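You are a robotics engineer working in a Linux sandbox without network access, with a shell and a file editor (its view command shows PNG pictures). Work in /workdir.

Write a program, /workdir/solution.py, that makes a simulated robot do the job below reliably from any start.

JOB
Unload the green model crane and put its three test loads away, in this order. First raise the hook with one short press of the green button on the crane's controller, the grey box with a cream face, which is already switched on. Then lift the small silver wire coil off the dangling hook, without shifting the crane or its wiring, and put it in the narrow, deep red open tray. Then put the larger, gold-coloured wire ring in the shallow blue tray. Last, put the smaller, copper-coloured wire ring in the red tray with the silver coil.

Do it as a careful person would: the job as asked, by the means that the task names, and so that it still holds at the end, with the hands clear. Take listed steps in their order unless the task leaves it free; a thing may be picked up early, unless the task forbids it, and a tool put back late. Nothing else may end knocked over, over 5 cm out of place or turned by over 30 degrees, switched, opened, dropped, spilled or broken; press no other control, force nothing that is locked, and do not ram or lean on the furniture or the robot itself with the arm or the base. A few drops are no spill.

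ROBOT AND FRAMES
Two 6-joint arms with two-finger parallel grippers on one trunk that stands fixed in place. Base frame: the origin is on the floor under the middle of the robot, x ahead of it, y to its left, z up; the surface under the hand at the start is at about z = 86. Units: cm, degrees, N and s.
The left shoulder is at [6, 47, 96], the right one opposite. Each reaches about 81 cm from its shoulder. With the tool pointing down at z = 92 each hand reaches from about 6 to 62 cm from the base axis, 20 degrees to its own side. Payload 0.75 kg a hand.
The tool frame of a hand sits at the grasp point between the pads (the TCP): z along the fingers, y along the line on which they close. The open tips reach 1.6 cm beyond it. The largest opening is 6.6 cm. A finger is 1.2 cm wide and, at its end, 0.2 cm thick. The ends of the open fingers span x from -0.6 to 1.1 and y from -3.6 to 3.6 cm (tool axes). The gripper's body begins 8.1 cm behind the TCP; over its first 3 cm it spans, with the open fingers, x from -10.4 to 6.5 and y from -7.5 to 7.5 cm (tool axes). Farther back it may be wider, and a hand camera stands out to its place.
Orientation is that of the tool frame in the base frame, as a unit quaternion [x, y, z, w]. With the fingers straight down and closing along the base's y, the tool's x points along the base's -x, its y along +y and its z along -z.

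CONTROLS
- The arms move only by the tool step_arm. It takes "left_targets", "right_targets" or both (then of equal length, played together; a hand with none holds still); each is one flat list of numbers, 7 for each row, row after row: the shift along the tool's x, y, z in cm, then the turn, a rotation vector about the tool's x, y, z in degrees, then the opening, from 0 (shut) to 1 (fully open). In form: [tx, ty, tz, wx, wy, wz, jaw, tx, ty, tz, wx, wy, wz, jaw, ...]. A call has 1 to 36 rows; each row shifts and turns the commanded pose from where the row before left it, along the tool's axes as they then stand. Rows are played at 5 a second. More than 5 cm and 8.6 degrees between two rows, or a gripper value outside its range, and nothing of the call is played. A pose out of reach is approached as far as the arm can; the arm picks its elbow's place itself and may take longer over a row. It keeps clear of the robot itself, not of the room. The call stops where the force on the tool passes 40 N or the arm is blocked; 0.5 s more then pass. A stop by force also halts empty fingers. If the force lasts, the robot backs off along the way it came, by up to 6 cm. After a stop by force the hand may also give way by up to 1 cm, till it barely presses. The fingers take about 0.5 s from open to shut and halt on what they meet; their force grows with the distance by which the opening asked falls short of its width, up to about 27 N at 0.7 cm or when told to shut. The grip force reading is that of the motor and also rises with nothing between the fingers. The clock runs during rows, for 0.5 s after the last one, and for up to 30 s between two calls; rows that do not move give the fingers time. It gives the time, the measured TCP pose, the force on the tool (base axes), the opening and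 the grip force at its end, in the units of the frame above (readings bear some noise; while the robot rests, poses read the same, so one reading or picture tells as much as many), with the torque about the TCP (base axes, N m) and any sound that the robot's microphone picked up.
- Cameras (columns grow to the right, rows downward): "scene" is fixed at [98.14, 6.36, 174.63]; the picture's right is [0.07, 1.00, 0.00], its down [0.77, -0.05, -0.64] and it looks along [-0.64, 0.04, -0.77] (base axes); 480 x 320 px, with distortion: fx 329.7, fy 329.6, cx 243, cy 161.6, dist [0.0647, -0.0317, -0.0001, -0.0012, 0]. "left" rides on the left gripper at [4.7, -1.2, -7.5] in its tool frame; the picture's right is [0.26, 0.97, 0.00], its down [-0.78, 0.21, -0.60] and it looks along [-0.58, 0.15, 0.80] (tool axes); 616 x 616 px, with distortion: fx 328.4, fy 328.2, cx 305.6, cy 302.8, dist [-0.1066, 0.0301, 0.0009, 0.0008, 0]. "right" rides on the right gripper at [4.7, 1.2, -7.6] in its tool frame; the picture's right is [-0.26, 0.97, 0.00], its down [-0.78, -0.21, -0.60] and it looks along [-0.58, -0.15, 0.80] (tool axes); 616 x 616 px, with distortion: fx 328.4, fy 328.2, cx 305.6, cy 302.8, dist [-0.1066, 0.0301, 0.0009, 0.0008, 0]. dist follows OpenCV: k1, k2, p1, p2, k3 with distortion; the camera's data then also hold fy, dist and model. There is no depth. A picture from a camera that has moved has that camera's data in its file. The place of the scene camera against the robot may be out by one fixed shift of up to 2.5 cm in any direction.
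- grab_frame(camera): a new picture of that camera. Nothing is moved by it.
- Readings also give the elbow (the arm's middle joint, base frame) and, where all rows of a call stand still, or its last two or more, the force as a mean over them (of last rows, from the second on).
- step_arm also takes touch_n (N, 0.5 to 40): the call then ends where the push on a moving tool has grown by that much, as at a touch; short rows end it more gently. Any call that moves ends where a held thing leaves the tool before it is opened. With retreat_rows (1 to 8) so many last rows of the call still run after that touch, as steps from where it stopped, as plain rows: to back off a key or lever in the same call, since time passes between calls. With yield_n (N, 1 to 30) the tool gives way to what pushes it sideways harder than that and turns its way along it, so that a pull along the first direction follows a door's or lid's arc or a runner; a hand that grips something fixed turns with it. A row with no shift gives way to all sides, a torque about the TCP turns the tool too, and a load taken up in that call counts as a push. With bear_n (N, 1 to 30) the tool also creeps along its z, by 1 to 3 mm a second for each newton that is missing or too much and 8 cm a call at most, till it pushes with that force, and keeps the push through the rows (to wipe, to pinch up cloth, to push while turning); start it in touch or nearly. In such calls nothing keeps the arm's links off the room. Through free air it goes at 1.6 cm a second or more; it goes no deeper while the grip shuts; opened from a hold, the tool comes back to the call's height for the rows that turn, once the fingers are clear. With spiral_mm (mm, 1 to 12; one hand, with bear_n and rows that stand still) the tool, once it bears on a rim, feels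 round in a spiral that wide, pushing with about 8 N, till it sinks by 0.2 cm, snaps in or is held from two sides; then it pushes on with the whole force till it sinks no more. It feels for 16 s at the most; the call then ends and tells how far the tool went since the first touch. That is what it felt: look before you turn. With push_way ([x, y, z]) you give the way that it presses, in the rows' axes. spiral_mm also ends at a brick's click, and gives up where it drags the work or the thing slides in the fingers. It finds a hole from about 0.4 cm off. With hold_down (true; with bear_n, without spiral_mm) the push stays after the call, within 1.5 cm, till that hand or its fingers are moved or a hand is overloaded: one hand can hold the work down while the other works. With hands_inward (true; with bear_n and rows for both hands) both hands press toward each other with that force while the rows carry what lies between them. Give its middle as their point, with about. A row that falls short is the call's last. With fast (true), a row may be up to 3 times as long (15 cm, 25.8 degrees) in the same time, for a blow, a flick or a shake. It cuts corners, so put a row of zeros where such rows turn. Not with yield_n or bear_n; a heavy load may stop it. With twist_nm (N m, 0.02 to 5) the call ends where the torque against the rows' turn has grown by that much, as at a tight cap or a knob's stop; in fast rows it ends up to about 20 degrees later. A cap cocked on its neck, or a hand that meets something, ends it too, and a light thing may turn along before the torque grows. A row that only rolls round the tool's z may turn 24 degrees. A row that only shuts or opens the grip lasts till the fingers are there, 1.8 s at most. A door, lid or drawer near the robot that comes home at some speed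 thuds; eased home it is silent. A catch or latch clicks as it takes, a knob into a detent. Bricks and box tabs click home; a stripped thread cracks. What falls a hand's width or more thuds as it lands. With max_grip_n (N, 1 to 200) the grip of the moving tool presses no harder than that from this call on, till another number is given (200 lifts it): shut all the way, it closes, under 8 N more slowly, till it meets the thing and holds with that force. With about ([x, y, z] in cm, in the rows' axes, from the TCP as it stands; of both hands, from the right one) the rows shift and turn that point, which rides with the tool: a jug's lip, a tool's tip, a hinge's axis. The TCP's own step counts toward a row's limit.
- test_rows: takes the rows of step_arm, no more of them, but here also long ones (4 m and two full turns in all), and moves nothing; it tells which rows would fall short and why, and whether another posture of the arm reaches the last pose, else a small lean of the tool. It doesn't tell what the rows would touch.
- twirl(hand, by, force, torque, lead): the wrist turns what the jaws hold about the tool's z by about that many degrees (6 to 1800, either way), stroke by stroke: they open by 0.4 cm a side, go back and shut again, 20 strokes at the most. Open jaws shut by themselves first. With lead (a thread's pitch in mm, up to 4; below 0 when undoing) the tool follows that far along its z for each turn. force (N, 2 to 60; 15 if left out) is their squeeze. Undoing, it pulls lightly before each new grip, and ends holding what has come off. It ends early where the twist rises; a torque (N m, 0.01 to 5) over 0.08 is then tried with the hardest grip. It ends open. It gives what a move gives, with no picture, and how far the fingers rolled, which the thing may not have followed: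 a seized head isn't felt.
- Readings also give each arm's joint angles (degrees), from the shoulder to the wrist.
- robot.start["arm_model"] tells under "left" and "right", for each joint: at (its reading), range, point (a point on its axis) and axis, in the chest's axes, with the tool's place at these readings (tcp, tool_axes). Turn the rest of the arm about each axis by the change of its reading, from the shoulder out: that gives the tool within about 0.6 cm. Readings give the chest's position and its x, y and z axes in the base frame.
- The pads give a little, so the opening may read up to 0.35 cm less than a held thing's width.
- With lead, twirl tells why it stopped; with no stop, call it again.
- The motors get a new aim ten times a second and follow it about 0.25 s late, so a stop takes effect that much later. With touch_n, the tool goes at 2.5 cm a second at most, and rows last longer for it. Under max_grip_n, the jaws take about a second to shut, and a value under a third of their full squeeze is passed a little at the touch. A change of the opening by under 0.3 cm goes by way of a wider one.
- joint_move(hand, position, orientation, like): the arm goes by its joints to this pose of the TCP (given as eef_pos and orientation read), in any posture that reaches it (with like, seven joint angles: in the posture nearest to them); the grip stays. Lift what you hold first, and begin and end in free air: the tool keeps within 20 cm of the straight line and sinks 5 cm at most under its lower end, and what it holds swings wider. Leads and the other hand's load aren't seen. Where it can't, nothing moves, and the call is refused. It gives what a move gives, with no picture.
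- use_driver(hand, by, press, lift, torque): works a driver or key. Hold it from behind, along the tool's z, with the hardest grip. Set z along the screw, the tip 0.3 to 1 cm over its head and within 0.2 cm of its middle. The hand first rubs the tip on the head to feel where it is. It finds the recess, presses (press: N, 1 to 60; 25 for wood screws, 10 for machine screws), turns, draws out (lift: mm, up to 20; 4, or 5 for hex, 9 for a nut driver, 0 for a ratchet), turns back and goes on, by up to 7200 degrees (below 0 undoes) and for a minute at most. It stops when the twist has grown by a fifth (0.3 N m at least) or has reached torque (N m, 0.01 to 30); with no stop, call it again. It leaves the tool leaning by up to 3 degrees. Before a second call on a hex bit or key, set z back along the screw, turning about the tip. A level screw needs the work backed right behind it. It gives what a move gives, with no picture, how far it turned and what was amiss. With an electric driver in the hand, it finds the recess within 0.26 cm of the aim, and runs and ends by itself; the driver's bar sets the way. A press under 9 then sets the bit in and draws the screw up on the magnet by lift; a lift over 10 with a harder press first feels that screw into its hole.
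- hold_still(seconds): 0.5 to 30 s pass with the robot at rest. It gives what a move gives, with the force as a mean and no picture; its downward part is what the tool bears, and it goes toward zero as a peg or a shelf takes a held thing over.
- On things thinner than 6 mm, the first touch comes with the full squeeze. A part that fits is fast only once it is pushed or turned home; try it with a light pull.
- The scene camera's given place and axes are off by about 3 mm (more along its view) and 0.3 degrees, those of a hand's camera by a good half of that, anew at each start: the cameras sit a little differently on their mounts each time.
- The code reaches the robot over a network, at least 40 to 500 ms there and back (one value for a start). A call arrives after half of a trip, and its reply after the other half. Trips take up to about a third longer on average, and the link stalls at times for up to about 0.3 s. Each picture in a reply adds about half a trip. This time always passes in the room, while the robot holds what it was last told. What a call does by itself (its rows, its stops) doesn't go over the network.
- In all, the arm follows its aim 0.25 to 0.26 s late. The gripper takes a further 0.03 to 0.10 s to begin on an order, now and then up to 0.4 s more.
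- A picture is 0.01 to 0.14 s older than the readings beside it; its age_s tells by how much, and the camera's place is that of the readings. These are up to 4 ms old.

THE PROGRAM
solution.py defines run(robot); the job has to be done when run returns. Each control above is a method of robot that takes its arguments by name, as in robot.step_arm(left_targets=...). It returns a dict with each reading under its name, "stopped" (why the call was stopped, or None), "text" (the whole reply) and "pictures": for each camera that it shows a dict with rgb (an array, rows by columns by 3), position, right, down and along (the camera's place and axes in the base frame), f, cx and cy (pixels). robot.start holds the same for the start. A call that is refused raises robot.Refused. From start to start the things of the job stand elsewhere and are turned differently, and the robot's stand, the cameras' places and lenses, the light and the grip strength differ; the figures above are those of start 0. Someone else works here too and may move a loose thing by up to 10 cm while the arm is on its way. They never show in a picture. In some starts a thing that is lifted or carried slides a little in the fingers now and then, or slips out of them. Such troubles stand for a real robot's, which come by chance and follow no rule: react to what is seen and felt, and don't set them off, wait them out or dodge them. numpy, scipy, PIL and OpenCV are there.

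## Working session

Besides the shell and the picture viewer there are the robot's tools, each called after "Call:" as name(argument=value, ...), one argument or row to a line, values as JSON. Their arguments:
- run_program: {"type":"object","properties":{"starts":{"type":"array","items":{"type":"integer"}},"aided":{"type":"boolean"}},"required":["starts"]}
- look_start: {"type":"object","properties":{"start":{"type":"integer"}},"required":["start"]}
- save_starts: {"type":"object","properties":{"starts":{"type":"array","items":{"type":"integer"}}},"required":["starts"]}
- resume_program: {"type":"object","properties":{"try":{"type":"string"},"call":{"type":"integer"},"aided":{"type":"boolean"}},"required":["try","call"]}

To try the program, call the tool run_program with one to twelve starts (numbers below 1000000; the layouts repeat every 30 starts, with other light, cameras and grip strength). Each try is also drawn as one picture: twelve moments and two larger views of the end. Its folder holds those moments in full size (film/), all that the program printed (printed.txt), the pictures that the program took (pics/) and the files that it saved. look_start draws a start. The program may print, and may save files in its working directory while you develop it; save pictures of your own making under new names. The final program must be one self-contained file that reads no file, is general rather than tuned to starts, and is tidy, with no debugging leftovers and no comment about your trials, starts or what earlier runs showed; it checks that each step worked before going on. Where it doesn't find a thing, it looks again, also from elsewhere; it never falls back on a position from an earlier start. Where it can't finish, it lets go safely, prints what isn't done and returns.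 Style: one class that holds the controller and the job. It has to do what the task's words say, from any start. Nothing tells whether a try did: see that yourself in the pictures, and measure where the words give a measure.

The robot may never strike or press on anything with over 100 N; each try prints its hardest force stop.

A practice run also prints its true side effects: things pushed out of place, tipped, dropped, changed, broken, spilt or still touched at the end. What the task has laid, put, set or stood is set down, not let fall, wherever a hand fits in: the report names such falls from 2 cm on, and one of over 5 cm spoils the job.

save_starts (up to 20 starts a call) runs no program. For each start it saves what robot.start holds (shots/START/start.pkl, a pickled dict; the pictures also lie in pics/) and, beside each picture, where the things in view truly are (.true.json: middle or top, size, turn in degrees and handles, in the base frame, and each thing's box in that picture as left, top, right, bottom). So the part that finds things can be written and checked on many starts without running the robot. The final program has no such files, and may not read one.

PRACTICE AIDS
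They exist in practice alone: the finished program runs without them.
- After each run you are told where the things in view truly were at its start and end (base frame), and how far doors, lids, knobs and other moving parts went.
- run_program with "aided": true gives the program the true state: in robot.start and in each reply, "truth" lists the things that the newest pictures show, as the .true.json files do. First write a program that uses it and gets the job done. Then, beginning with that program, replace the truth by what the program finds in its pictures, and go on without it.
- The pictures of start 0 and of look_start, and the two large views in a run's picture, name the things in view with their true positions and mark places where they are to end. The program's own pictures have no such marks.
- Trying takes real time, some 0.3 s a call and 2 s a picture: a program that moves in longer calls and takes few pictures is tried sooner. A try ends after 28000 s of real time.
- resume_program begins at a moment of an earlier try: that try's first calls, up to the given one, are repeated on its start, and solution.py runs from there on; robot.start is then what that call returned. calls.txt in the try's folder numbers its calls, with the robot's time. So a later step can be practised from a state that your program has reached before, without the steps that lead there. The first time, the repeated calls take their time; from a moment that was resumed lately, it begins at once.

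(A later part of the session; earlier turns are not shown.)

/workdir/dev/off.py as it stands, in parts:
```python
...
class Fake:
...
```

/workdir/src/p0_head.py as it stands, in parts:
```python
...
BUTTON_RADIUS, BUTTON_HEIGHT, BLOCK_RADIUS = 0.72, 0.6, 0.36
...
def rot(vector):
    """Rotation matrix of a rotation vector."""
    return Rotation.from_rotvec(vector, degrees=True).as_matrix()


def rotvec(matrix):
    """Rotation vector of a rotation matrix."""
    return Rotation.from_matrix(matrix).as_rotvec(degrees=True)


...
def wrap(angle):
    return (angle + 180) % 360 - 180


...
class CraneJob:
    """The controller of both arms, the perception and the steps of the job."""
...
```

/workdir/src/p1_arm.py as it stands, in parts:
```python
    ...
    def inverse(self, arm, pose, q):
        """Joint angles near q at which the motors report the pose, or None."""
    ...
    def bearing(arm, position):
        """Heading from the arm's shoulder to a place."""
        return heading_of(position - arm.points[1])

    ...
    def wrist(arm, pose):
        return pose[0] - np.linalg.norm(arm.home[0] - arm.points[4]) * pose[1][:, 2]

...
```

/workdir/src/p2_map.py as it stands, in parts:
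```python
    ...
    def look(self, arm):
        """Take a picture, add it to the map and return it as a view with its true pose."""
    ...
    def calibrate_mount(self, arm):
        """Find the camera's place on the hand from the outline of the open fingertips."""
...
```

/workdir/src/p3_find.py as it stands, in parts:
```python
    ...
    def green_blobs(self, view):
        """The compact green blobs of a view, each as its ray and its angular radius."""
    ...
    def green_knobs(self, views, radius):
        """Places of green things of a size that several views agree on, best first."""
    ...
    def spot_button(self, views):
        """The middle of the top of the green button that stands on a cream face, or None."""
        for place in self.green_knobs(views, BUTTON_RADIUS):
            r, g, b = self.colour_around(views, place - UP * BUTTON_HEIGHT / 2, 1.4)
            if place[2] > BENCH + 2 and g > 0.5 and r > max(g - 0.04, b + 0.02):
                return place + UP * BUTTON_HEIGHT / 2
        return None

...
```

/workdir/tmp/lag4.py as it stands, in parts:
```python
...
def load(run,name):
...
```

View /workdir/tmp/v.png

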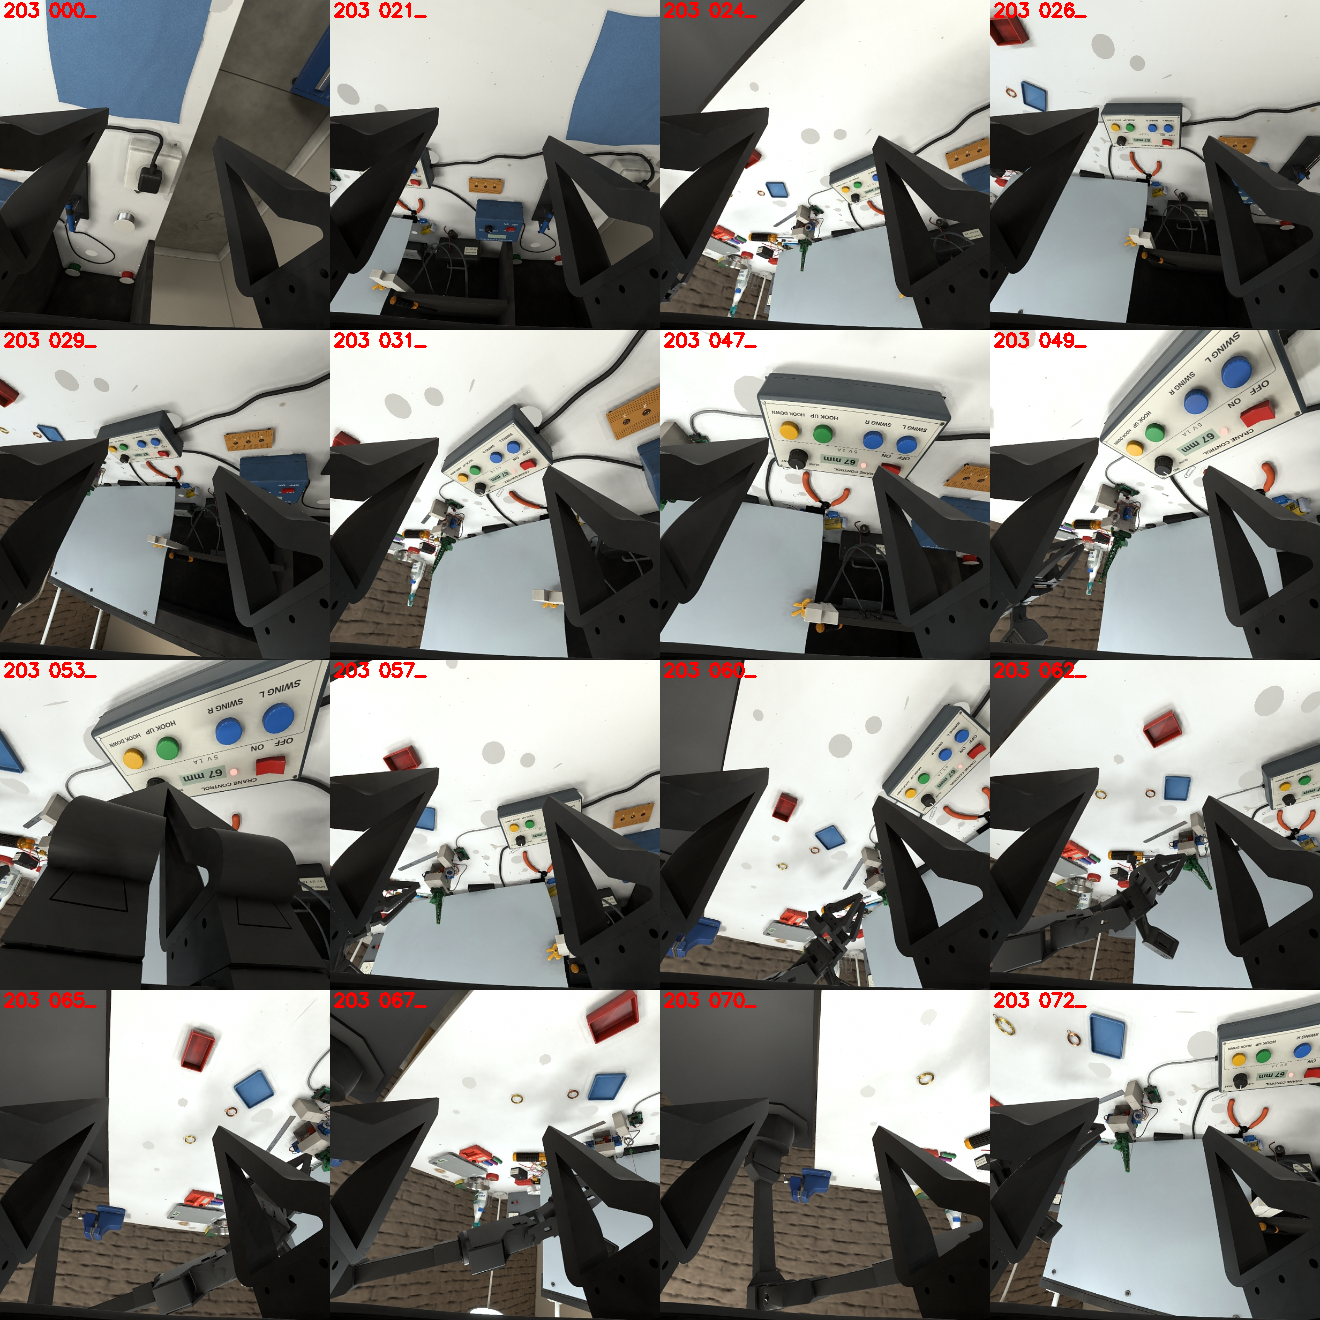

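```bash
cd /workdir; sed -n 1,168p src/p3_find.py; grep -n "def look" -A48 src/p*.py | sed -n 1,60p; cat dev/rec.py dev/build.py
```

```text
    # ---------------------------------------------------------------- finding things

    @staticmethod
    def tint(view, name):
        """How strongly each pixel of a view shows a colour."""
        r, g, b = np.moveaxis(cv2.GaussianBlur(view.colour, (0, 0), 0.7), 2, 0)
        if name == "red":
            return (r - g - 2 * np.abs(g - b)) / (r + 0.05)
        if name == "blue":
            return np.minimum(b - r, 4 * (b - g)) / (b + 0.05)
        if name == "green":
            return np.min([g - r, g - (r + b) / 2, g - b + 0.08], axis=0)
        if name == "warm":
            return (np.minimum(r, g) - b) / (r + 0.1)
        if name == "grey":
            return (np.minimum(r, g) - 0.55 * np.maximum(r, b)) / (r + 0.1)
        return 1 - np.minimum(r, b)

    @staticmethod
    def tray_gap(name, place, points):
        """Signed distance, seen from above, of points from a tray at place (x, y, heading)."""
        axes = level(np.array([place[2], place[2] + 90]))[:, :2]
        beyond = np.abs((points[..., :2] - place[:2]) @ axes.T) - np.array(TRAYS[name][:2]) / 2
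        return box_distance(beyond + TRAY_CORNER) - TRAY_CORNER

    def at_heights(self, view, pixels, heights):
        """Where the rays of pixels meet level planes: (heights, pixels, 3)."""
        rays = self.rays(view, pixels)
        depth = (np.reshape(heights, (-1, 1)) - view.camera[0][2]) / np.minimum(rays[:, 2], -1e-3)
        return view.camera[0] + depth[..., None] * rays

    def spot_tray(self, name, view, guess=None):
        """The place (x, y, heading) at which the tray fits a blob's outline best, or None.

        With a guess to confirm, much of the outline may be hidden.
        """
        length, _, height = TRAYS[name]
        tint, inner = self.tint(view, name), cv2.erode(view.free, np.ones((5, 5)), borderValue=0)
        best, best_agreement = None, 0.75
        for threshold in (0.16, 0.28):
            mask = ((tint > threshold) & (view.free > 0)).astype(np.uint8)
            mask = cv2.morphologyEx(mask, cv2.MORPH_OPEN, np.ones((3, 3)))
            for contour in cv2.findContours(mask, cv2.RETR_EXTERNAL, cv2.CHAIN_APPROX_NONE)[0]:
                pixels, hull = contour[::len(contour) // 120 + 1, 0], cv2.convexHull(contour)
                shown = np.array([inner[y, x] and cv2.pointPolygonTest(hull, (x, y), True) < 2.5
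                                  for x, y in pixels.tolist()], bool)
                if len(pixels) < 50 or shown.mean() < (0.7 if guess is None else 0.3):
                    continue
                points = self.at_heights(view, pixels, BENCH + np.linspace(0, height, 9))
                middle, sides, angle = cv2.minAreaRect(points[4, :, :2].astype(np.float32))
                distance = np.linalg.norm(np.r_[middle, BENCH] - view.camera[0])
                if distance > 48 or not 0.75 * length < max(sides) < length + 3 * height + 1.5:
                    continue
                starts = [[*middle, angle + turn] for turn in range(0, 180, 45)]
                for start in starts if guess is None else [guess]:
                    def misfit(x):
                        gaps = self.tray_gap(name, x[:3], points[:, shown]).min(0) - x[3]
                        return np.r_[gaps, (x - [*start, -0.08]) * [0.1, 0.1, 0.002, 1]]
                    fit = least_squares(misfit, [*start, -0.08], x_scale=[1, 1, 20, 1], loss="cauchy",
                                        f_scale=0.1, max_nfev=25)
                    agreement = np.exp(-(fit.fun[:-4] / (0.07 + distance / 300)) ** 2).mean()
                    near = guess is None or np.linalg.norm(fit.x[:2] - guess[:2]) < 1
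                    if agreement > best_agreement and -0.25 < fit.x[3] < 0.12 and near:
                        best, best_agreement = fit.x[:3], agreement
        return best

    def spot_ring(self, name, view, guess=None):
        """The place (x, y, heading of the eye) of a load that lies flat, or None.

        The search covers the bench round the view's middle, or just round a guess.
        """
        radius, height = LOADS[name] - 0.17, BENCH + LOAD_THICKNESS / 2
        ahead = self.at_heights(view, [view.arm.lens[:2, 2] + [0, -40]], height)[0, 0]
        around, reach = (ahead, 22) if guess is None else (guess, 4)
        image = np.clip([self.tint(view, "dark"), self.tint(view, "warm")], 0, 0.6).sum(0)
        steps = np.arange(-reach, reach, 0.08)
        grid = np.dstack([*np.meshgrid(around[0] + steps, around[1] + steps),
                          np.full((len(steps),) * 2, height)])
        plan = cv2.remap(image * view.free, self.pixels(view, grid).astype(np.float32), None,
                         cv2.INTER_LINEAR)
        off_wire = np.hypot(*np.mgrid[-24:25, -24:25]) * 0.08 - radius
        on, off = np.exp(-(off_wire / 0.12) ** 2), np.exp(-((np.abs(off_wire) - 0.5) / 0.12) ** 2)
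        response = cv2.filter2D(plan, -1, on / on.sum() - off / off.sum())
        peaks = (response == cv2.dilate(response, np.ones((15, 15)))) & (response > 0.03)
        circle, fits = level(np.arange(0, 360, 5)), []
        for middle in grid[peaks][np.argsort(-response[peaks])[:25]]:
            sizes = radius + np.array([-0.5, 0, 0.5, -0.2, -0.1, 0.1, 0.2])
            points = middle + sizes[:, None, None] * circle
            shown, distance = self.seen(view, points).all(0), np.linalg.norm(middle - view.camera[0])
            if shown.mean() < 0.8 or distance > 36:
                continue
            pixels = self.pixels(view, points[:, shown])
            values = self.sample(image, pixels)
            contrast = np.percentile(values[1] - np.maximum(values[0], values[2]), [15, 40])
            weights = np.maximum(values[1:].mean(1) - values[[0, 2]].mean(), 0)[[0, 2, 3, 4, 5]]
            size_miss = weights @ (sizes[[1, 3, 4, 5, 6]] - radius) / (weights.sum() + 1e-6)
            r, g, b = (self.sample(view.colour[..., k], pixels[1]).mean() for k in range(3))
            colour = "silver" if r - b < 0.08 else "gold" if g - b > 0.52 * (r - b) else "copper"
            if contrast[1] > 0.08 and abs(size_miss) < 0.06 and colour == name:
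                eyes = middle + (radius + 0.4) * circle[:, None] + 0.22 * circle[::6]
                wire = self.sample(self.tint(view, "dark" if name == "silver" else "warm"),
                                   self.pixels(view, eyes))
                eye = 5 * np.percentile(wire, 35, axis=1).argmax()
                fits.append((contrast.mean() * shown.mean() - distance / 100, np.r_[middle[:2], eye]))
        return max(fits, key=lambda fit: fit[0], default=(0, None))[1]

    def wire_in_tray(self, name, tray, view):
        """The area that shows a load's colour through a tray's opening, and its middle."""
        place, steps = self.things[tray], np.arange(-4, 4, 0.05)
        grid = np.dstack([*np.meshgrid(place[0] + steps, place[1] + steps),
                          np.full((len(steps),) * 2, BENCH + TRAYS[tray][2])]).reshape(-1, 3)
        grid = grid[(self.tray_gap(tray, place, grid) < -TRAY_WALL) & self.seen(view, grid)]
        image = self.tint(view, "grey" if name == "silver" else "warm")
        wire = grid[self.sample(image, self.pixels(view, grid)) > 0.09]
        return len(wire) * 0.05 ** 2, wire.mean(0) if len(wire) else None

    def green_blobs(self, view):
        """The compact green blobs of a view, each as its ray and its angular radius."""
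        green, blobs = self.tint(view, "green") * view.free, []
        labels = label(green > 0.03)[0]
        for k, box in enumerate(find_objects(labels)):
            patch = green[box] * (labels[box] == k + 1)
            core = np.maximum(patch - 0.5 * patch.max(), 0)
            size = np.sqrt((core > 0).sum() / np.pi)
            pixel = (np.array(center_of_mass(core)) + [box[0].start, box[1].start])[::-1]
            rim = pixel + 1.3 * size * level(np.arange(0, 360, 45))[:, :2]
            if (patch.max() > 0.06 and size > 1.5 and max(patch.shape) < 6 * size
                    and self.sample(view.free, rim).min() > 0.99):
                blobs.append((self.rays(view, pixel)[0], size / view.arm.lens[0, 0]))
        return blobs

    def green_knobs(self, views, radius):
        """Places of green things of a size that several views agree on, best first."""
        blobs = [(view, *blob) for view in views for blob in self.green_blobs(view)]
        if len(blobs) < 2:
            return []
        owners = np.array([blob[0].number for blob in blobs])
        origins = np.array([blob[0].camera[0] for blob in blobs])
        rays, angles = (np.array([blob[k] for blob in blobs]) for k in (1, 2))
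        across = np.eye(3) - rays[:, :, None] * rays[:, None, :]
        found = []
        for pair in combinations(range(len(blobs)), 2):
            use = np.array(pair)
            if owners[pair[0]] == owners[pair[1]] or rays[pair[0]] @ rays[pair[1]] > 0.99:
                continue
            weights = np.ones(len(blobs))
            for _ in range(2):
                matrix = np.einsum("n,nij->ij", weights[use], across[use])
                place = np.linalg.solve(matrix + 1e-9 * np.eye(3), np.einsum(
                    "n,nij,nj->i", weights[use], across[use], origins[use]))
                distance = np.maximum(((place - origins) * rays).sum(1), 1e-3)
                miss = np.linalg.norm(np.einsum("nij,nj->ni", across, place - origins), axis=1)
                use = np.flatnonzero((miss < 0.08 + 0.006 * distance)
                                     & (np.abs(angles * distance / radius - 1) < 0.35))
                weights = (20 / distance) ** 2
            if len(set(owners[use])) >= min(3, len(views)) and set(pair) <= set(use):
                found.append((weights[use].sum(), place))
        return [place for _, place in sorted(found, key=lambda item: -item[0])]

    def colour_around(self, views, place, radius):
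        """The median colour on a level circle."""
        points = place + radius * level(np.arange(0, 360, 20))
        colours = []
        for view in views:
            columns, rows = self.pixels(view, points[self.seen(view, points)]).T.astype(int)
            colours.append(view.colour[rows, columns])
        return np.median(np.vstack(colours), axis=0)

src/p2_map.py:84:    def look(self, arm):
src/p2_map.py-85-        """Take a picture, add it to the map and return it as a view with its true pose."""
src/p2_map.py-86-        rgb = self.robot.grab_frame(camera=arm.name)["pictures"][arm.name]["rgb"]
src/p2_map.py-87-        q = self.joints(arm)
src/p2_map.py-88-        view = SimpleNamespace(arm=arm, q=q, reading=self.reading(arm), width=self.width(arm),
src/p2_map.py-89-                               basis=self.error_basis(arm, q), error=self.error_at(arm, q))
src/p2_map.py-90-        self.place_view(view)
src/p2_map.py-91-        view.free = self.free_mask(arm).astype(np.uint8)
src/p2_map.py-92-        if self.held and arm is self.right:
src/p2_map.py-93-            outline = cv2.convexHull(self.project(arm, arm.mount, self.load_points()).astype(np.int32))
src/p2_map.py-94-            cv2.polylines(cv2.fillConvexPoly(view.free, outline, 0), [outline], True, 0, 20)
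src/p2_map.py-95-        plain = rgb[view.free > 0]
src/p2_map.py-96-        white = np.median(plain[plain.min(1) >= np.percentile(plain.min(1), 75)], axis=0)
src/p2_map.py-97-        view.colour = rgb.astype(np.float32) / white.astype(np.float32)
src/p2_map.py-98-        still = cv2.erode(view.free, np.ones((11, 11))) & self.other_arm_mask(view)
src/p2_map.py-99-        sift = cv2.SIFT_create(900, contrastThreshold=0.012, enable_precise_upscale=True)
src/p2_map.py-100-        spots, looks = sift.detectAndCompute(cv2.cvtColor(rgb, cv2.COLOR_RGB2GRAY), still)
src/p2_map.py-101-        view.spots = self.undistort(arm, [s.pt for s in spots]) if spots else np.zeros((0, 3))
src/p2_map.py-102-        view.looks = np.sqrt(looks / looks.sum(1)[:, None]) if spots else np.zeros((0, 128))
src/p2_map.py-103-        self.add_view(view)
src/p2_map.py-104-        return view
src/p2_map.py-105-
src/p2_map.py-106-    # ---------------------------------------------------------------- map
src/p2_map.py-107-
src/p2_map.py-108-    def add_view(self, view):
src/p2_map.py-109-        """Match a new view with the most alike ones and adjust the map."""
src/p2_map.py-110-        def unlikeness(other):
src/p2_map.py-111-            distance, angle = apart(other.camera, view.camera)
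src/p2_map.py-112-            return distance + angle / 3
src/p2_map.py-113-        view.number = self.views[-1].number + 1 if self.views else 0
src/p2_map.py-114-        self.views = [other for other in self.views if unlikeness(other) > 1.5]
src/p2_map.py-115-        if len(self.views) > 36:
src/p2_map.py-116-            del self.views[12 + np.argmin([len(other.spots) for other in self.views[12:-6]])]
src/p2_map.py-117-        for other in sorted(self.views, key=unlikeness)[:9]:
src/p2_map.py-118-            if min(len(view.spots), len(other.spots)) < 10:
src/p2_map.py-119-                continue
src/p2_map.py-120-            gaps = 2 - 2 * view.looks @ other.looks.T
src/p2_map.py-121-            best, two = gaps.argmin(1), np.partition(gaps, 1, axis=1)
src/p2_map.py-122-            mine = np.arange(len(best))
src/p2_map.py-123-            good = (gaps.argmin(0)[best] == mine) & (two[:, 0] < 0.64 * two[:, 1])
src/p2_map.py-124-            self.matches[view.number, other.number] = (mine[good], best[good])
src/p2_map.py-125-        earlier = [(other, other.camera) for other in self.views]
src/p2_map.py-126-        self.views.append(view)
src/p2_map.py-127-        young = sum(other.arm is view.arm for other in self.views) < 6
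src/p2_map.py-128-        stages = [(80, (50, 36, 25, 17, 12)), (20, (8, 5, 3, 2)), (5, (3, 2)), (1.5, (1, 1))]
src/p2_map.py-129-        for gate, scales in stages if young else stages[2:]:
src/p2_map.py-130-            self.adjust(gate, scales)
src/p2_map.py-131-        self.carry_things(earlier)
src/p2_map.py-132-
--
src/p5_job.py:43:    def look_down(self, place, distance, heading=0):
src/p5_job.py-44-        """Look at a place on the bench with the right hand, from about straight above it."""
src/p5_job.py-45-        target = np.r_[place[:2], BENCH]
src/p5_job.py-46-        bearing = self.bearing(self.right, target) + heading
src/p5_job.py-47-        poses = [self.hover(target, aim(bearing + turn, pitch), far, 0.25 * far + 1.5)
src/p5_job.py-48-                 for pitch, far, turn in product((88, 76, 64, 52), (distance, distance + 4), (0, 35, -35))]
src/p5_job.py-49-        return self.visit(self.right, poses)
src/p5_job.py-50-
src/p5_job.py-51-    def views_of(self, name):
src/p5_job.py-52-        """Yield views of where a thing was last, then of its surroundings, then of the bench."""
import copy, pickle, time, traceback
np.set_printoptions(suppress=True, linewidth=170, precision=2)
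class Rec:
    """robot wrapper that logs"""
    def __init__(s, robot):
        s.r = robot; s.start = robot.start; s.log = []; s.last = robot.start; s.tag = ''; s.moves = []
    def step_arm(s, **kw):
        s.last = s.r.step_arm(**kw); s.moves.append((s.tag, kw, s.last)); return s.last
    def hold_still(s, **kw):
        s.last = s.r.hold_still(**kw); return s.last
    def grab_frame(s, camera):
        r = s.r.grab_frame(camera=camera)
        s.log.append(dict(held=copy.deepcopy(s.job.held), things=copy.deepcopy(s.job.things), hangs=s.job.coil_hangs, tag=s.tag, cam=camera, reply=r, last={k: v for k, v in s.last.items() if k != 'pictures'}))
        return r
    def __getattr__(s, n): return getattr(s.r, n)
    def save(s):
        pickle.dump(s.log, open('log.pkl', 'wb')); pickle.dump(s.start, open('start.pkl', 'wb')); pickle.dump(s.moves, open('moves.pkl', 'wb'))
"""python dev/build.py [tail] -> solution.py (parts + optional dev tail)"""
import sys,glob
parts=sorted(glob.glob('src/p*.py'))
s=''.join(open(p).read() for p in parts)
for t in sys.argv[1:]: s+='\n\n'+open(f'dev/{t}.py').read()
open('solution.py','w').write(s)
print(len(s.splitlines()),'lines')
```

```bash
cd /workdir; cat > tmp/cream.py <<'E'
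import sys,glob,json,cv2,numpy as np
from scipy.ndimage import label,find_objects,center_of_mass
np.set_printoptions(suppress=True,precision=3,linewidth=170)
rows=[]
for d in sorted(glob.glob('runs/02[7-9]_start*')+glob.glob('runs/03[0-6]_start*')):
    P=sorted(glob.glob(d+'/pics/*left.png'))
    if len(P)<9: continue
    vals=[]
    for p in P[6:9]:
        rgb=cv2.imread(p)[:,:,::-1].astype(np.float32)
        plain=rgb[rgb.max(2)>70];white=np.median(plain[plain.min(1)>=np.percentile(plain.min(1),75)],axis=0)
        c=rgb/white;r,g,b=np.moveaxis(cv2.GaussianBlur(c,(0,0),0.7),2,0)
        green=np.min([g-r,g-(r+b)/2,g-b+0.08],axis=0);L=label(green>0.03)[0];best=None
        for k,box in enumerate(find_objects(L)):
            patch=green[box]*(L[box]==k+1);core=np.maximum(patch-0.5*patch.max(),0);size=np.sqrt((core>0).sum()/np.pi)
            if patch.max()>0.1 and size>9 and max(patch.shape)<3*size and (best is None or size>best[0]):
                best=(size,(np.array(center_of_mass(core))+[box[0].start,box[1].start]),patch.max())
        if best is None: continue
        a=np.radians(np.arange(0,360,20));y=(best[1][0]+1.94*best[0]*np.sin(a)).astype(int).clip(0,615);x=(best[1][1]+1.94*best[0]*np.cos(a)).astype(int).clip(0,615)
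        vals.append(np.r_[np.median(c[y,x],axis=0),white,best[2]])
    if vals:
        v=np.median(vals,axis=0);rows.append((v[0]-v[2],d[5:],v))
rows.sort(key=lambda r:r[0])
for r in rows[:12]+rows[-4:]: print(r[1],'r-b %.3f r-g %.3f g-b %.3f'%(r[0],r[2][0]-r[2][1],r[2][1]-r[2][2]),r[2])
A=np.array([r[2] for r in rows]);print(len(A),'r-g',np.percentile(A[:,0]-A[:,1],[0,5,50,95,100]),'g',np.percentile(A[:,1],[0,5,50,100]),'green',np.percentile(A[:,6],[0,5,50,100]),'white max',np.percentile(A[:,3:6].max(1),[0,5,50,75,90,95,100]))
E
python tmp/cream.py; ls runs | awk -F_ '{print $1}' | uniq -c | tail -12
```

```text
035_start191 r-b 0.056 r-g 0.015 g-b 0.041 [  0.831   0.816   0.775 207.    206.    204.      0.301]
031_start175 r-b 0.058 r-g 0.013 g-b 0.044 [  0.852   0.838   0.794 201.    191.    182.      0.296]
031_start177 r-b 0.058 r-g 0.016 g-b 0.042 [  0.81    0.793   0.751 219.    213.    202.      0.308]
030_start165 r-b 0.060 r-g 0.015 g-b 0.045 [  0.894   0.879   0.834 217.    215.    211.      0.306]
030_start151 r-b 0.060 r-g 0.012 g-b 0.048 [  0.836   0.824   0.776 193.    188.    189.      0.292]
028_start161 r-b 0.060 r-g 0.010 g-b 0.050 [  0.858   0.848   0.798 197.    187.    178.      0.307]
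035_start195 r-b 0.061 r-g 0.015 g-b 0.046 [  0.861   0.847   0.801 240.    231.    224.      0.302]
028_start167 r-b 0.062 r-g 0.016 g-b 0.046 [  0.84    0.824   0.778 215.    214.    218.      0.301]
028_start163 r-b 0.062 r-g 0.018 g-b 0.044 [  0.849   0.831   0.787 221.    218.    206.      0.286]
029_start165 r-b 0.062 r-g 0.011 g-b 0.051 [  0.896   0.886   0.834 217.    214.    211.      0.308]
035_start192 r-b 0.063 r-g 0.018 g-b 0.045 [  0.852   0.834   0.79  204.    200.    197.      0.285]
029_start153 r-b 0.063 r-g 0.016 g-b 0.047 [  0.886   0.871   0.823 195.    197.    190.      0.294]
034_start180 r-b 0.087 r-g 0.025 g-b 0.061 [  0.841   0.816   0.754 234.    230.    218.      0.297]
031_start173 r-b 0.091 r-g 0.028 g-b 0.063 [  0.926   0.898   0.835 230.    219.    212.      0.306]
036_start208 r-b 0.095 r-g 0.036 g-b 0.059 [  0.91    0.874   0.815 255.    254.    252.      0.304]
035_start196 r-b 0.153 r-g 0.059 g-b 0.094 [  0.949   0.89    0.796 255.    255.    254.      0.319]
69 r-g [0.01  0.013 0.019 0.028 0.059] g [0.768 0.782 0.837 0.898] green [0.278 0.285 0.297 0.319] white max [179.  191.  218.  233.  243.2 251.6 255. ]
      5 025
      4 026
      4 027
     10 028
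      6 029
      4 030
     10 031
      1 032
      4 033
     10 034
     10 035
     10 036
```

```bash
cd /workdir; cp solution.py tmp/final_v3.py; sed -i "s/^for r in rows\[:12\]+rows\[-4:\]/for r in [r for r in rows if '203' in r[1]]/" tmp/cream.py; python tmp/cream.py; cat dev/ex8.py; python dev/build.py rec ex8
```

```text
036_start203 r-b 0.082 r-g 0.025 g-b 0.057 [  0.892   0.867   0.81  252.    254.    250.      0.302]
69 r-g [0.01  0.013 0.019 0.028 0.059] g [0.768 0.782 0.837 0.898] green [0.278 0.285 0.297 0.319] white max [179.  191.  218.  233.  243.2 251.6 255. ]
def run(robot):
    r = Rec(robot); J = r.job = CraneJob(r)
    f = open('notes.txt', 'w')
    def note(*w):
        r.tag = str(w[0]); print('%.0f' % r.last['time_s'], len(r.log), *[round(float(x), 2) if isinstance(x, float) else x for x in w], file=f, flush=True)
    J.note = note
    import builtins
    def quiet(*w):
        note('PRINT', *w)
        if w[0] != 'Done:': builtins.print(*w)
    globals()['print'] = lambda *w, **k: builtins.print(*w, **k) if k else quiet(*w)
    J.run()
    f.close(); r.save()
1513 lines
```

Call:
run_program(
  starts=[203],
)

```text
start 203: the program ran to its end; ended at 276 s after 114 calls; force stops 0; side effects: none; picture: runs/037_start203/film.png
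truly, at the start (base frame, cm): hook up button middle [49.2, 15.0, 90.3], slid to -0.0 (shut 0.0, open 0.3); solder coil middle [57.3, -5.5, 91.7], turned -118.0 degrees; small red tray middle [32.0, -2.9, 87.0], turned -1.0 degrees; brass wire coil middle [37.7, -22.0, 86.2], turned -90.0 degrees; blue load tray middle [44.2, -6.4, 86.4], turned -31.0 degrees; copper wire coil middle [42.7, -12.0, 86.2], turned -90.0 degrees; crane controller plug middle [50.3, 69.0, 90.3], turned -90.0 degrees; blue shop towel middle [32.3, 61.3, 86.1]; crane controller cord middle [46.7, 50.1, 87.0]; steel rule middle [57.3, -16.7, 86.0], turned -77.0 degrees; crane boom middle [62.0, -10.4, 95.2], turned to -0.0 degrees (shut 0.0, open 360.0); connector box middle [55.2, -5.9, 88.0], turned -85.0 degrees; model crane middle [61.4, -12.0, 89.8], turned -90.0 degrees; big flat screwdriver middle [63.0, -29.8, 87.5], turned 63.0 degrees; slewing gear middle [61.2, -10.1, 88.1], turned to -0.0 degrees (shut 0.0, open 360.0); driver board middle [57.2, -3.1, 87.0], turned -90.0 degrees
truly, at the end (base frame, cm): hook up button middle [49.2, 15.0, 90.3], slid to -0.0 (shut 0.0, open 0.3); solder coil middle [32.1, -3.3, 86.6], turned -134.0 degrees; small red tray middle [32.0, -2.9, 87.0], turned 0.0 degrees; brass wire coil middle [43.8, -6.3, 86.6], turned -81.0 degrees; blue load tray middle [44.2, -6.4, 86.4], turned -31.0 degrees; copper wire coil middle [32.0, -2.4, 86.8], turned -141.0 degrees; crane controller cord middle [46.7, 50.1, 87.0]; swing left button middle [49.2, 22.4, 90.3], slid to -0.0 (shut 0.0, open 0.3); swing right button middle [49.2, 19.4, 90.3], slid to -0.0 (shut 0.0, open 0.3); crane power switch middle [52.9, 22.1, 90.3], turned to 12.0 degrees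 (shut -12.0, open 12.0); steel rule middle [57.3, -16.7, 86.0], turned -77.0 degrees; hoist line middle [57.3, -5.5, 98.0], slid to -1.64 (shut -4.4, open 6.9); crane hook middle [57.3, -5.4, 95.4], turned to 1.2 degrees (shut -100.0, open 100.0); practice circuit board middle [56.8, 37.0, 86.5], turned -90.0 degrees; connector box middle [55.2, -5.9, 88.0], turned -85.0 degrees; crane controller middle [50.8, 17.2, 88.0], turned -90.0 degrees
truly, parts that move: hook up button slides from 0 (shut) to 3 (open) mm: -0 at the start, -0 to -0 on the way, -0 at the end; crane boom turns from 0 (shut) to 360 (open) degrees: -0 at the start, -0 to -0 on the way, 0 at the end; slewing gear turns from 0 (shut) to 360 (open) degrees: -0 at the start, -0 to -0 on the way, 0 at the end; swing left button slides from 0 (shut) to 3 (open) mm: -0 at the start, -0 to -0 on the way, -0 at the end; swing right button slides from 0 (shut) to 3 (open) mm: -0 at the start, -0 to -0 on the way, -0 at the end; crane power switch turns from -12 (shut) to 12 (open) degrees: 12 at the start, 12 to 12 on the way, 12 at the end; hook down button slides from 0 (shut) to 3 (open) mm: -0 at the start, -0 to -0 on the way, -0 at the end; hoist line slides from -44 (shut) to 69 (open) mm: 0 at the start, -16.4 to 0 on the way, -16.4 at the end
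```

```bash
cd /workdir; cp tmp/final_v3.py solution.py; cat runs/036_start203/pics/047_left.json; echo; ls runs/036_start203/pics/*.png | xargs -n1 basename | tr '\n' ' '; sed -n 132,330p src/p2_map.py
```

```text
{"position": [38.5, 15.84, 101.85], "right": [-0.0498, 0.9904, -0.1288], "down": [0.4802, 0.1368, 0.8665], "along": [0.8758, -0.0188, -0.4824], "f": 328.4, "cx": 305.6, "cy": 302.8, "fy": 328.2, "dist": [-0.1066, 0.0301, 0.0009, 0.0008, 0], "model": "radial", "age_s": 0.021}
000_left.png 000_right.png 000_scene.png 005_right.png 008_right.png 010_right.png 013_right.png 015_right.png 018_right.png 021_left.png 024_left.png 026_left.png 029_left.png 031_left.png 035_right.png 038_right.png 040_right.png 043_right.png 047_left.png 049_left.png 053_left.png 057_left.png 060_left.png 062_left.png 065_left.png 067_left.png 070_left.png 072_left.png 075_left.png 077_left.png 080_left.png 082_left.png 085_left.png 087_left.png 090_left.png 
    def carry_things(self, earlier):
        """Shift the things found so far as an adjustment has shifted the views nearest to them."""
        for name, place in self.things.items():
            point = place if name == "block" else np.r_[place[:2], BENCH]
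            nearest = sorted(earlier, key=lambda item: np.linalg.norm(item[1][0] - point))[:4]
            point = np.mean([view.camera[0] + view.camera[1] @ turn.T @ (point - position)
                             for view, (position, turn) in nearest], axis=0)
            self.things[name] = point if name == "block" else np.r_[point[:2], place[2]]

    def tracks(self, gate):
        """Chain the matches that agree with the poses within gate pixels into bench points.

        Returns for each observation its view, its point and its ray, and the points.
        """
        index = {view.number: k for k, view in enumerate(self.views)}
        first = np.r_[0, np.cumsum([len(view.spots) for view in self.views])]
        owner = np.repeat(np.arange(len(self.views)), np.diff(first))
        places = np.array([view.camera[0] for view in self.views])
        rays = np.vstack([view.spots @ view.camera[1].T for view in self.views])
        rays /= np.linalg.norm(rays, axis=1)[:, None]
        links = [np.c_[first[index[a]] + i, first[index[b]] + j]
                 for (a, b), (i, j) in self.matches.items() if a in index and b in index]
        a, b = np.vstack(links + [np.zeros((0, 2), int)]).T
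        normal = np.cross(places[owner[a]] - places[owner[b]], rays[a] + rays[b])
        miss = np.abs((normal * (rays[a] - rays[b])).sum(1)) / np.linalg.norm(normal, axis=1)
        keep = miss * self.right.lens[0, 0] < gate
        graph = coo_matrix((np.ones(keep.sum()), (a[keep], b[keep])), (len(rays),) * 2)
        count, point = connected_components(graph, directed=False)
        across = np.eye(3) - rays[:, :, None] * rays[:, None, :]
        matrix, side = np.zeros((count, 3, 3)), np.zeros((count, 3))
        np.add.at(matrix, point, across)
        np.add.at(side, point, np.einsum("nij,nj->ni", across, places[owner]))
        points = np.linalg.solve(matrix + 1e-9 * np.eye(3), side[..., None])[..., 0]
        sound = np.linalg.eigvalsh(matrix)[:, 0] > 5e-4
        depth = ((points[point] - places[owner]) * rays).sum(1)
        sound[point[(depth < 5) | (depth > 300)]] = False
        use = sound[point]
        spots = np.vstack([view.spots for view in self.views])
        return owner[use], (np.cumsum(sound) - 1)[point[use]], spots[use, :2], points[sound]

    @staticmethod
    def on_bench(points, sure):
        """Which of the sure points lie in the plane of the bench top."""
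        near = np.flatnonzero(sure & (np.abs(points[:, 2] - BENCH) < 3))
        chosen = np.zeros(len(points), bool)
        if len(near) < 12:
            return chosen
        ground = np.c_[points[near, :2] - points[near, :2].mean(0), np.ones(len(near))]
        trios = np.random.default_rng(0).integers(len(near), size=(1500, 3))
        planes = (np.linalg.pinv(ground[trios]) @ points[near, 2][trios][..., None])[..., 0]
        planes = np.vstack([[0, 0, BENCH], planes[np.hypot(planes[:, 0], planes[:, 1]) < 0.06]])
        heights = points[near, 2] - planes @ ground.T
        support = np.exp(-(heights / 0.1) ** 2).sum(1) - 0.5 * (heights < -0.25).sum(1)
        chosen[near[np.abs(heights[support.argmax()]) < 0.14]] = True
        return chosen

    def error_prior(self):
        """Inverse covariance of all views' errors; the two arms are independent."""
        basis, q = np.vstack([v.basis for v in self.views]), np.array([v.q for v in self.views])
        right = np.repeat([view.arm is self.right for view in self.views], 6)
        covariance = self.error_covariance(basis, q, basis, q) * (right[:, None] == right)
        noise = np.tile(np.repeat([0.02, 0.05], 3), len(q)) ** 2
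        return np.linalg.inv(covariance + np.diag(noise)), basis, q, right

    def adjust(self, gate, scales):
        """Bundle adjustment of the views' errors and the points, with a shrinking outlier scale."""
        owner, point, spots, points = self.tracks(gate)
        if len(points) < 10:
            return
        prior, basis, q, right = self.error_prior()
        focal, views, count = self.right.lens[0, 0], self.views, len(points)
        for scale in scales:
            places, turns = (np.array([view.camera[k] for view in views])[owner] for k in (0, 1))
            tools = np.array([view.tool[0] for view in views])[owner]
            local = np.einsum("nji,nj->ni", turns, points[point] - places)
            depth = np.maximum(local[:, 2:], 1)
            miss = focal * (local[:, :2] / depth - spots)
            weight = (1 + (miss ** 2).sum(1) / scale ** 2) ** -2 / max(0.5, scale / 3) ** 2
            lens = np.concatenate([np.tile(np.eye(2), (len(miss), 1, 1)),
                                   -(local[:, :2] / depth)[..., None]], 2)
            by_point = (focal / depth)[..., None] * lens @ turns.transpose(0, 2, 1)
            by_view = np.concatenate([-by_point, np.radians(by_point @ skew(points[point] - tools))], 2)
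            both = np.concatenate([by_point, by_view, miss[..., None]], 2)
            normal = weight[:, None, None] * both.transpose(0, 2, 1) @ both
            point_sums, view_sums = np.zeros((count, 3, 10)), np.zeros((len(views), 6, 10))
            mixed = np.zeros((count, len(views), 6, 3))
            np.add.at(point_sums, point, normal[:, :3])
            np.add.at(view_sums, owner, normal[:, 3:9])
            np.add.at(mixed, (point, owner), normal[:, 3:9, :3])
            stiffness, pull = point_sums[:, :, :3] + 1e-3 * np.eye(3), point_sums[:, :, 9]
            spread = np.linalg.inv(stiffness)
            witnesses = np.bincount(point, (miss ** 2).sum(1) < scale ** 2, count)
            if scale <= 3:
                flat = self.on_bench(points, (spread[:, 2, 2] < 0.15 ** 2) & (witnesses >= 2))
                stiffness[flat, 2, 2] += 0.06 ** -2
                pull[flat, 2] += 0.06 ** -2 * (points[flat, 2] - BENCH)
            inverse = np.linalg.inv(stiffness)
            mixed = mixed.reshape(count, -1, 3)
            reduced = mixed @ inverse
            system = prior - np.tensordot(reduced, mixed, ([0, 2], [0, 2]))
            for k, sums in enumerate(view_sums):
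                system[6 * k:6 * k + 6, 6 * k:6 * k + 6] += sums[:, 3:9]
            errors = np.concatenate([view.error for view in views])
            slope = prior @ errors + view_sums[:, :, 9].ravel() - np.einsum("nij,nj->i", reduced, pull)
            step = -np.linalg.solve(system, slope)
            points = points - np.einsum("nij,nj->ni", inverse, pull + np.einsum("nij,i->nj", mixed, step))
            for view, error in zip(views, (errors + step).reshape(-1, 6)):
                view.error = error
                self.place_view(view)
        weights = prior @ (errors + step)
        for arm, mine in ((self.right, right), (self.left, ~right)):
            if mine.any():
                arm.learnt = (basis[mine], q[mine[::6]], weights[mine])
        firm = (witnesses >= 3) & (np.trace(spread, axis1=1, axis2=2) < 0.4 ** 2)
        self.cloud = points[firm & (points[:, 2] > BENCH + 0.5)]

    def find_edges(self, arm, camera, ink, points, inward, reach):
        """Look across an outline for the step of ink that rises to its inside.

        Returns the edge's pixels, the inward normals in the picture and the steps' heights.
        """
        pixels = self.project(arm, camera, points)
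        normals = self.project(arm, camera, points + 0.01 * inward) - pixels
        normals /= np.linalg.norm(normals, axis=1)[:, None] + 1e-12
        offsets = np.arange(-reach - 1.5, reach + 1.6, 0.25)
        profile = self.sample(ink, pixels[:, None] + offsets[:, None] * normals[:, None])
        steps = profile[:, 12:] - profile[:, :-12]
        best = steps.max(1)
        peak = np.maximum(steps - 0.75 * best[:, None], 0) + 1e-12
        peak *= np.abs(np.arange(steps.shape[1]) - steps.argmax(1)[:, None]) <= 8
        shift = peak @ offsets[6:-6] / peak.sum(1)
        return pixels + shift[:, None] * normals, normals, best

    def calibrate_mount(self, arm):
        """Find the camera's place on the hand from the outline of the open fingertips."""
        points, inward = [], []
        for side in (1, -1):
            far, near = (np.array([x, FULL_OPENING / 2, TIP_Z]) for x in (TIP_FAR, TIP_NEAR))
            outer, inside = near + [0, 0.21, 0], near + [-0.5, 0.5, -1.2]
            for a, b in ((far, far + [-0.99, 0.28, -3]), (far, near), (outer, outer + [0.45, 0.82, -2])):
                a, b, middle = (np.array([1, side, 1]) * p for p in (a, b, inside))
                normal = np.cross(a - arm.mount[0], b - arm.mount[0])
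                points += list(np.linspace(a, b, 12)[2:-2])
                inward += [normal * np.sign(normal @ (middle - a))] * 8
        points, inward = np.array(points), np.array(inward)
        inward /= np.linalg.norm(inward, axis=1)[:, None]
        inks = [1 - view.colour.mean(2) for view in self.views
                if view.arm is arm and view.width > FULL_OPENING - 0.1]
        ink = np.min(inks, axis=0)
        place, turn = arm.mount
        for reach in (18, 8, 3):
            edges, normals, steps = self.find_edges(arm, (place, turn), ink, points, inward, reach)
            use = steps > 0.15

            def misfit(trial):
                miss = ((self.project(arm, (trial, turn), points) - edges) * normals).sum(1)
                return np.r_[miss[use], (trial - arm.mount[0]) / 0.3]
            place = least_squares(misfit, place, loss="cauchy", f_scale=reach / 6).x
        for view in self.views:
            if view.arm is arm:
                view.error[:3] -= view.tool[1] @ (place - arm.mount[0])
        arm.mount, arm.masks = (place, turn), {}
        for view in self.views:
            self.place_view(view)
            if view.arm is arm and view.width > FULL_OPENING - 0.1:
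                view.free = self.free_mask(arm).astype(np.uint8)
        self.adjust(1.5, (1, 1))
```

```bash
cd /workdir; cat > tmp/r203.py <<'E'
exec(open('dev/off.py').read())
def rebuild(run,startrun,widths,cb=None,upto=None):
    f=Fake();f.start=pickle.load(open(f'runs/{startrun}/start.pkl','rb'));J=CraneJob(f);J.note=lambda *a:0
    now={k:v for k,v in f.start.items() if k!='pictures'};nominal={a.name:a.mount for a in (J.left,J.right)};J.all=[]
    P=[p for p in sorted(glob.glob(f'runs/{run}/pics/*.png')) if '/000_' not in p][:upto]
    for i,p in enumerate(P):
        name=p.split('_')[-1][:-4];arm=getattr(J,name);c=json.load(open(p[:-4]+'.json'))
        R=rot(rotvec(np.stack([c[k] for k in ('right','down','along')],1)));turn=R@nominal[name][1].T;pos=np.array(c['position'])-turn@nominal[name][0]
        q=arm.zero.copy();q[0]+=arm.axes[0,2]*wrap(J.bearing(arm,J.wrist(arm,(pos,turn)))-J.bearing(arm,arm.home[0]));q[5]=0
        q=J.inverse(arm,(pos,turn),q);now=dict(now)
        now[name+'_eef_pos']=pos;now[name+'_orientation']=Rotation.from_matrix(turn).as_quat();now[name+'_joint angles']=np.insert(q,2,0)
        now[name+'_gripper_width']=arm.opening=widths.get(p[-12-(name=='right'):][:3],6.6);J.now=now
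        f.cur={'reply':{'pictures':{name:{'rgb':cv2.imread(p)[:,:,::-1].copy()}}}}
        v=J.look(arm);v.file=p;J.all.append(v)
        if i in (5,10): J.calibrate_mount(arm)
        if cb: cb(J,i,v)
    return J
if __name__=='__main__':
    B=np.array([49.2,15,90.3])
    def cb(J,i,v):
        line=f'{i} {v.file[-13:]} err {v.error} spots {len(v.spots)}'
        for ray,ang in J.green_blobs(v):
            d=(B-v.camera[0])@ray;m=v.camera[0]+d*ray-B
            if np.linalg.norm(m)<4: line+=f' | miss {m} size {ang*d/BUTTON_RADIUS:.2f}'
        print(line)
        if i in (14,17) or i>17:
            vs=J.views if i==14 else J.views[-3:]
            print('    knobs',J.green_knobs(vs,BUTTON_RADIUS)[:2],'button',J.spot_button(vs))
    J=rebuild('036_start203','037_start203',{'035':3.5,'038':3.5,'040':3.5,'043':3.5,'053':0},cb)
E
python tmp/r203.py
```

```text
0 005_right.png err [0. 0. 0. 0. 0. 0.] spots 446
1 008_right.png err [-0.09 -0.55 -0.07 -1.39  0.15  0.32] spots 589
2 010_right.png err [-0.39 -1.02 -0.7  -2.6   0.66  1.71] spots 617 | miss [-0.6  -0.13 -0.89] size 0.94
3 013_right.png err [-0.45 -0.88  0.09 -3.41  0.63  0.96] spots 461
4 015_right.png err [-0.7  -0.89  0.16 -3.02  1.4   1.68] spots 530
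5 018_right.png err [-0.73 -0.62 -0.55 -1.71  1.5   2.  ] spots 605
6 /021_left.png err [ 0.64  0.45 -3.46  3.37  0.69 -0.31] spots 331
7 /024_left.png err [ 2.7  -3.43 -5.39  3.02 -1.44  3.51] spots 456 | miss [-0.76  0.66 -1.13] size 0.85 | miss [ 0.55  2.63 -0.07] size 1.00
8 /026_left.png err [ 1.88 -0.78 -4.02  1.17 -1.8   2.08] spots 372 | miss [ 0.01  1.31 -0.42] size 0.92
9 /029_left.png err [ 0.09  0.84 -0.56  1.95 -0.22  0.99] spots 424 | miss [ 0.78  1.56 -0.98] size 0.92
10 /031_left.png err [ 0.43  1.17 -0.15  1.54  0.48  0.2 ] spots 673 | miss [ 0.82  1.31 -0.66] size 1.00
11 035_right.png err [-1.1  -0.7  -0.07 -1.31  0.6   0.79] spots 740
12 038_right.png err [-0.87 -0.04 -0.47 -3.18  0.23  0.7 ] spots 706
13 040_right.png err [-1.52  0.79 -0.48 -1.24  0.5   3.6 ] spots 689 | miss [-1.83  0.08  0.38] size 0.88
14 043_right.png err [-1.39  0.58 -0.7  -2.6   0.93  2.83] spots 694 | miss [-1.95  0.27  0.2 ] size 1.17
    knobs [array([54.44, -1.96, 86.66]), array([54.44, -1.96, 86.66])] button [50.4  16.44 89.18]
15 /047_left.png err [ 1.4   1.22 -1.49  1.58  0.43  1.18] spots 528 | miss [ 0.07  1.42 -0.  ] size 0.97
16 /049_left.png err [ 1.2   1.29 -1.4   1.09  0.25  1.11] spots 666 | miss [ 0.98  1.77 -0.77] size 1.04 | miss [ 0.74 -1.53  3.02] size 0.12 | miss [ 1.17 -1.35  3.19] size 0.36
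17 /053_left.png err [ 1.53  1.43 -4.01 -0.14  0.21  1.38] spots 408 | miss [-0.27  2.3  -0.89] size 0.88
    knobs [array([50.73, 16.34, 86.43]), array([50.73, 16.34, 86.43])] button None
18 /057_left.png err [ 1.69  0.85 -3.97 -0.56  0.58  1.26] spots 335 | miss [-1.05  1.29 -0.86] size 0.94
    knobs [array([50.7 , 16.39, 86.49]), array([50.7 , 16.39, 86.49])] button None
19 /060_left.png err [ 1.72  0.81 -3.94 -0.44  0.75  1.31] spots 355 | miss [-0.82  1.65 -0.75] size 1.14
    knobs [array([50.73, 16.41, 86.42]), array([50.73, 16.41, 86.42])] button None
20 /062_left.png err [ 2.33  0.61 -3.83 -0.15  0.51  1.22] spots 223 | miss [-1.25  0.08 -1.33] size 1.25
    knobs [] button None
21 /065_left.png err [ 2.26  0.65 -3.83 -0.33  0.46  1.18] spots 395
    knobs [] button None
22 /067_left.png err [ 2.57  0.36 -3.62  0.07  0.57  0.91] spots 399
    knobs [] button None
23 /070_left.png err [ 2.25  0.36 -3.52 -0.41  0.52  0.72] spots 544
    knobs [] button None
24 /072_left.png err [ 1.55  0.93 -3.86 -0.05  0.59  0.53] spots 482 | miss [-1.15 -0.02 -0.84] size 1.26
    knobs [] button None
25 /075_left.png err [ 0.86  0.69 -3.78 -0.56  0.24 -0.15] spots 400
    knobs [] button None
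26 /077_left.png err [ 0.21  0.23 -4.05 -0.8   0.84 -1.05] spots 454
    knobs [] button None
27 /080_left.png err [-0.14  0.01 -4.11 -0.86  0.69 -1.49] spots 542 | miss [-1.38  1.22 -1.3 ] size 1.00 | miss [ 1.35  3.11 -0.8 ] size 1.34
    knobs [] button None
28 /082_left.png err [-0.13  0.09 -4.21 -1.03  0.73 -1.77] spots 363
    knobs [] button None
29 /085_left.png err [-0.21 -0.09 -4.14 -0.58  0.72 -1.79] spots 306 | miss [-1.84  0.72 -2.56] size 0.92
    knobs [] button None
30 /087_left.png err [-0.33  0.04 -3.84 -0.39  0.98 -1.76] spots 220
    knobs [] button None
31 /090_left.png err [-0.37  0.03 -3.8  -0.26  0.99 -1.78] spots 398
    knobs [] button None
```

```bash
cd /workdir; cat > tmp/r203b.py <<'E'
exec(open('tmp/r203.py').read().split("if __name__")[0])
import matplotlib;matplotlib.use('Agg')
import matplotlib.pyplot as plt
orig=CraneJob.on_bench;last={}
def spy(points,sure):
    c=orig(points,sure);last['x']=(points.copy(),sure.copy(),c);return c
CraneJob.on_bench=staticmethod(spy)
show=(5,6,7,8,10,14,15,17);fig,ax=plt.subplots(4,4,figsize=(16,13));ax=ax.ravel()
def cb(J,i,v):
    if i in show:
        k=show.index(i);p,s,c=last['x']
        a=ax[2*k];a.scatter(p[s,1],p[s,0],c=p[s,2],s=4,vmin=83,vmax=92,cmap='jet');a.scatter(p[c,1],p[c,0],c='k',s=6,marker='x');a.set_xlim(-70,80);a.set_ylim(10,110);a.set_title(f'{i} flat {c.sum()} sure {s.sum()}')
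        a=ax[2*k+1];a.scatter(p[s,1],p[s,2],c=p[s,0],s=4,vmin=30,vmax=80);a.scatter(p[c,1],p[c,2],c='r',s=4);a.set_xlim(-70,80);a.set_ylim(79,96);a.grid()
J=rebuild('036_start203','037_start203',{'035':3.5,'038':3.5,'040':3.5,'043':3.5,'053':0},cb,18)
plt.tight_layout();plt.savefig('tmp/v.png',dpi=85)
E
python tmp/r203b.py
```

```text
Traceback (most recent call last):
  File "/workdir/tmp/r203b.py", line 2, in <module>
    import matplotlib;matplotlib.use('Agg')
    ^^^^^^^^^^^^^^^^^
ModuleNotFoundError: No module named 'matplotlib'
```

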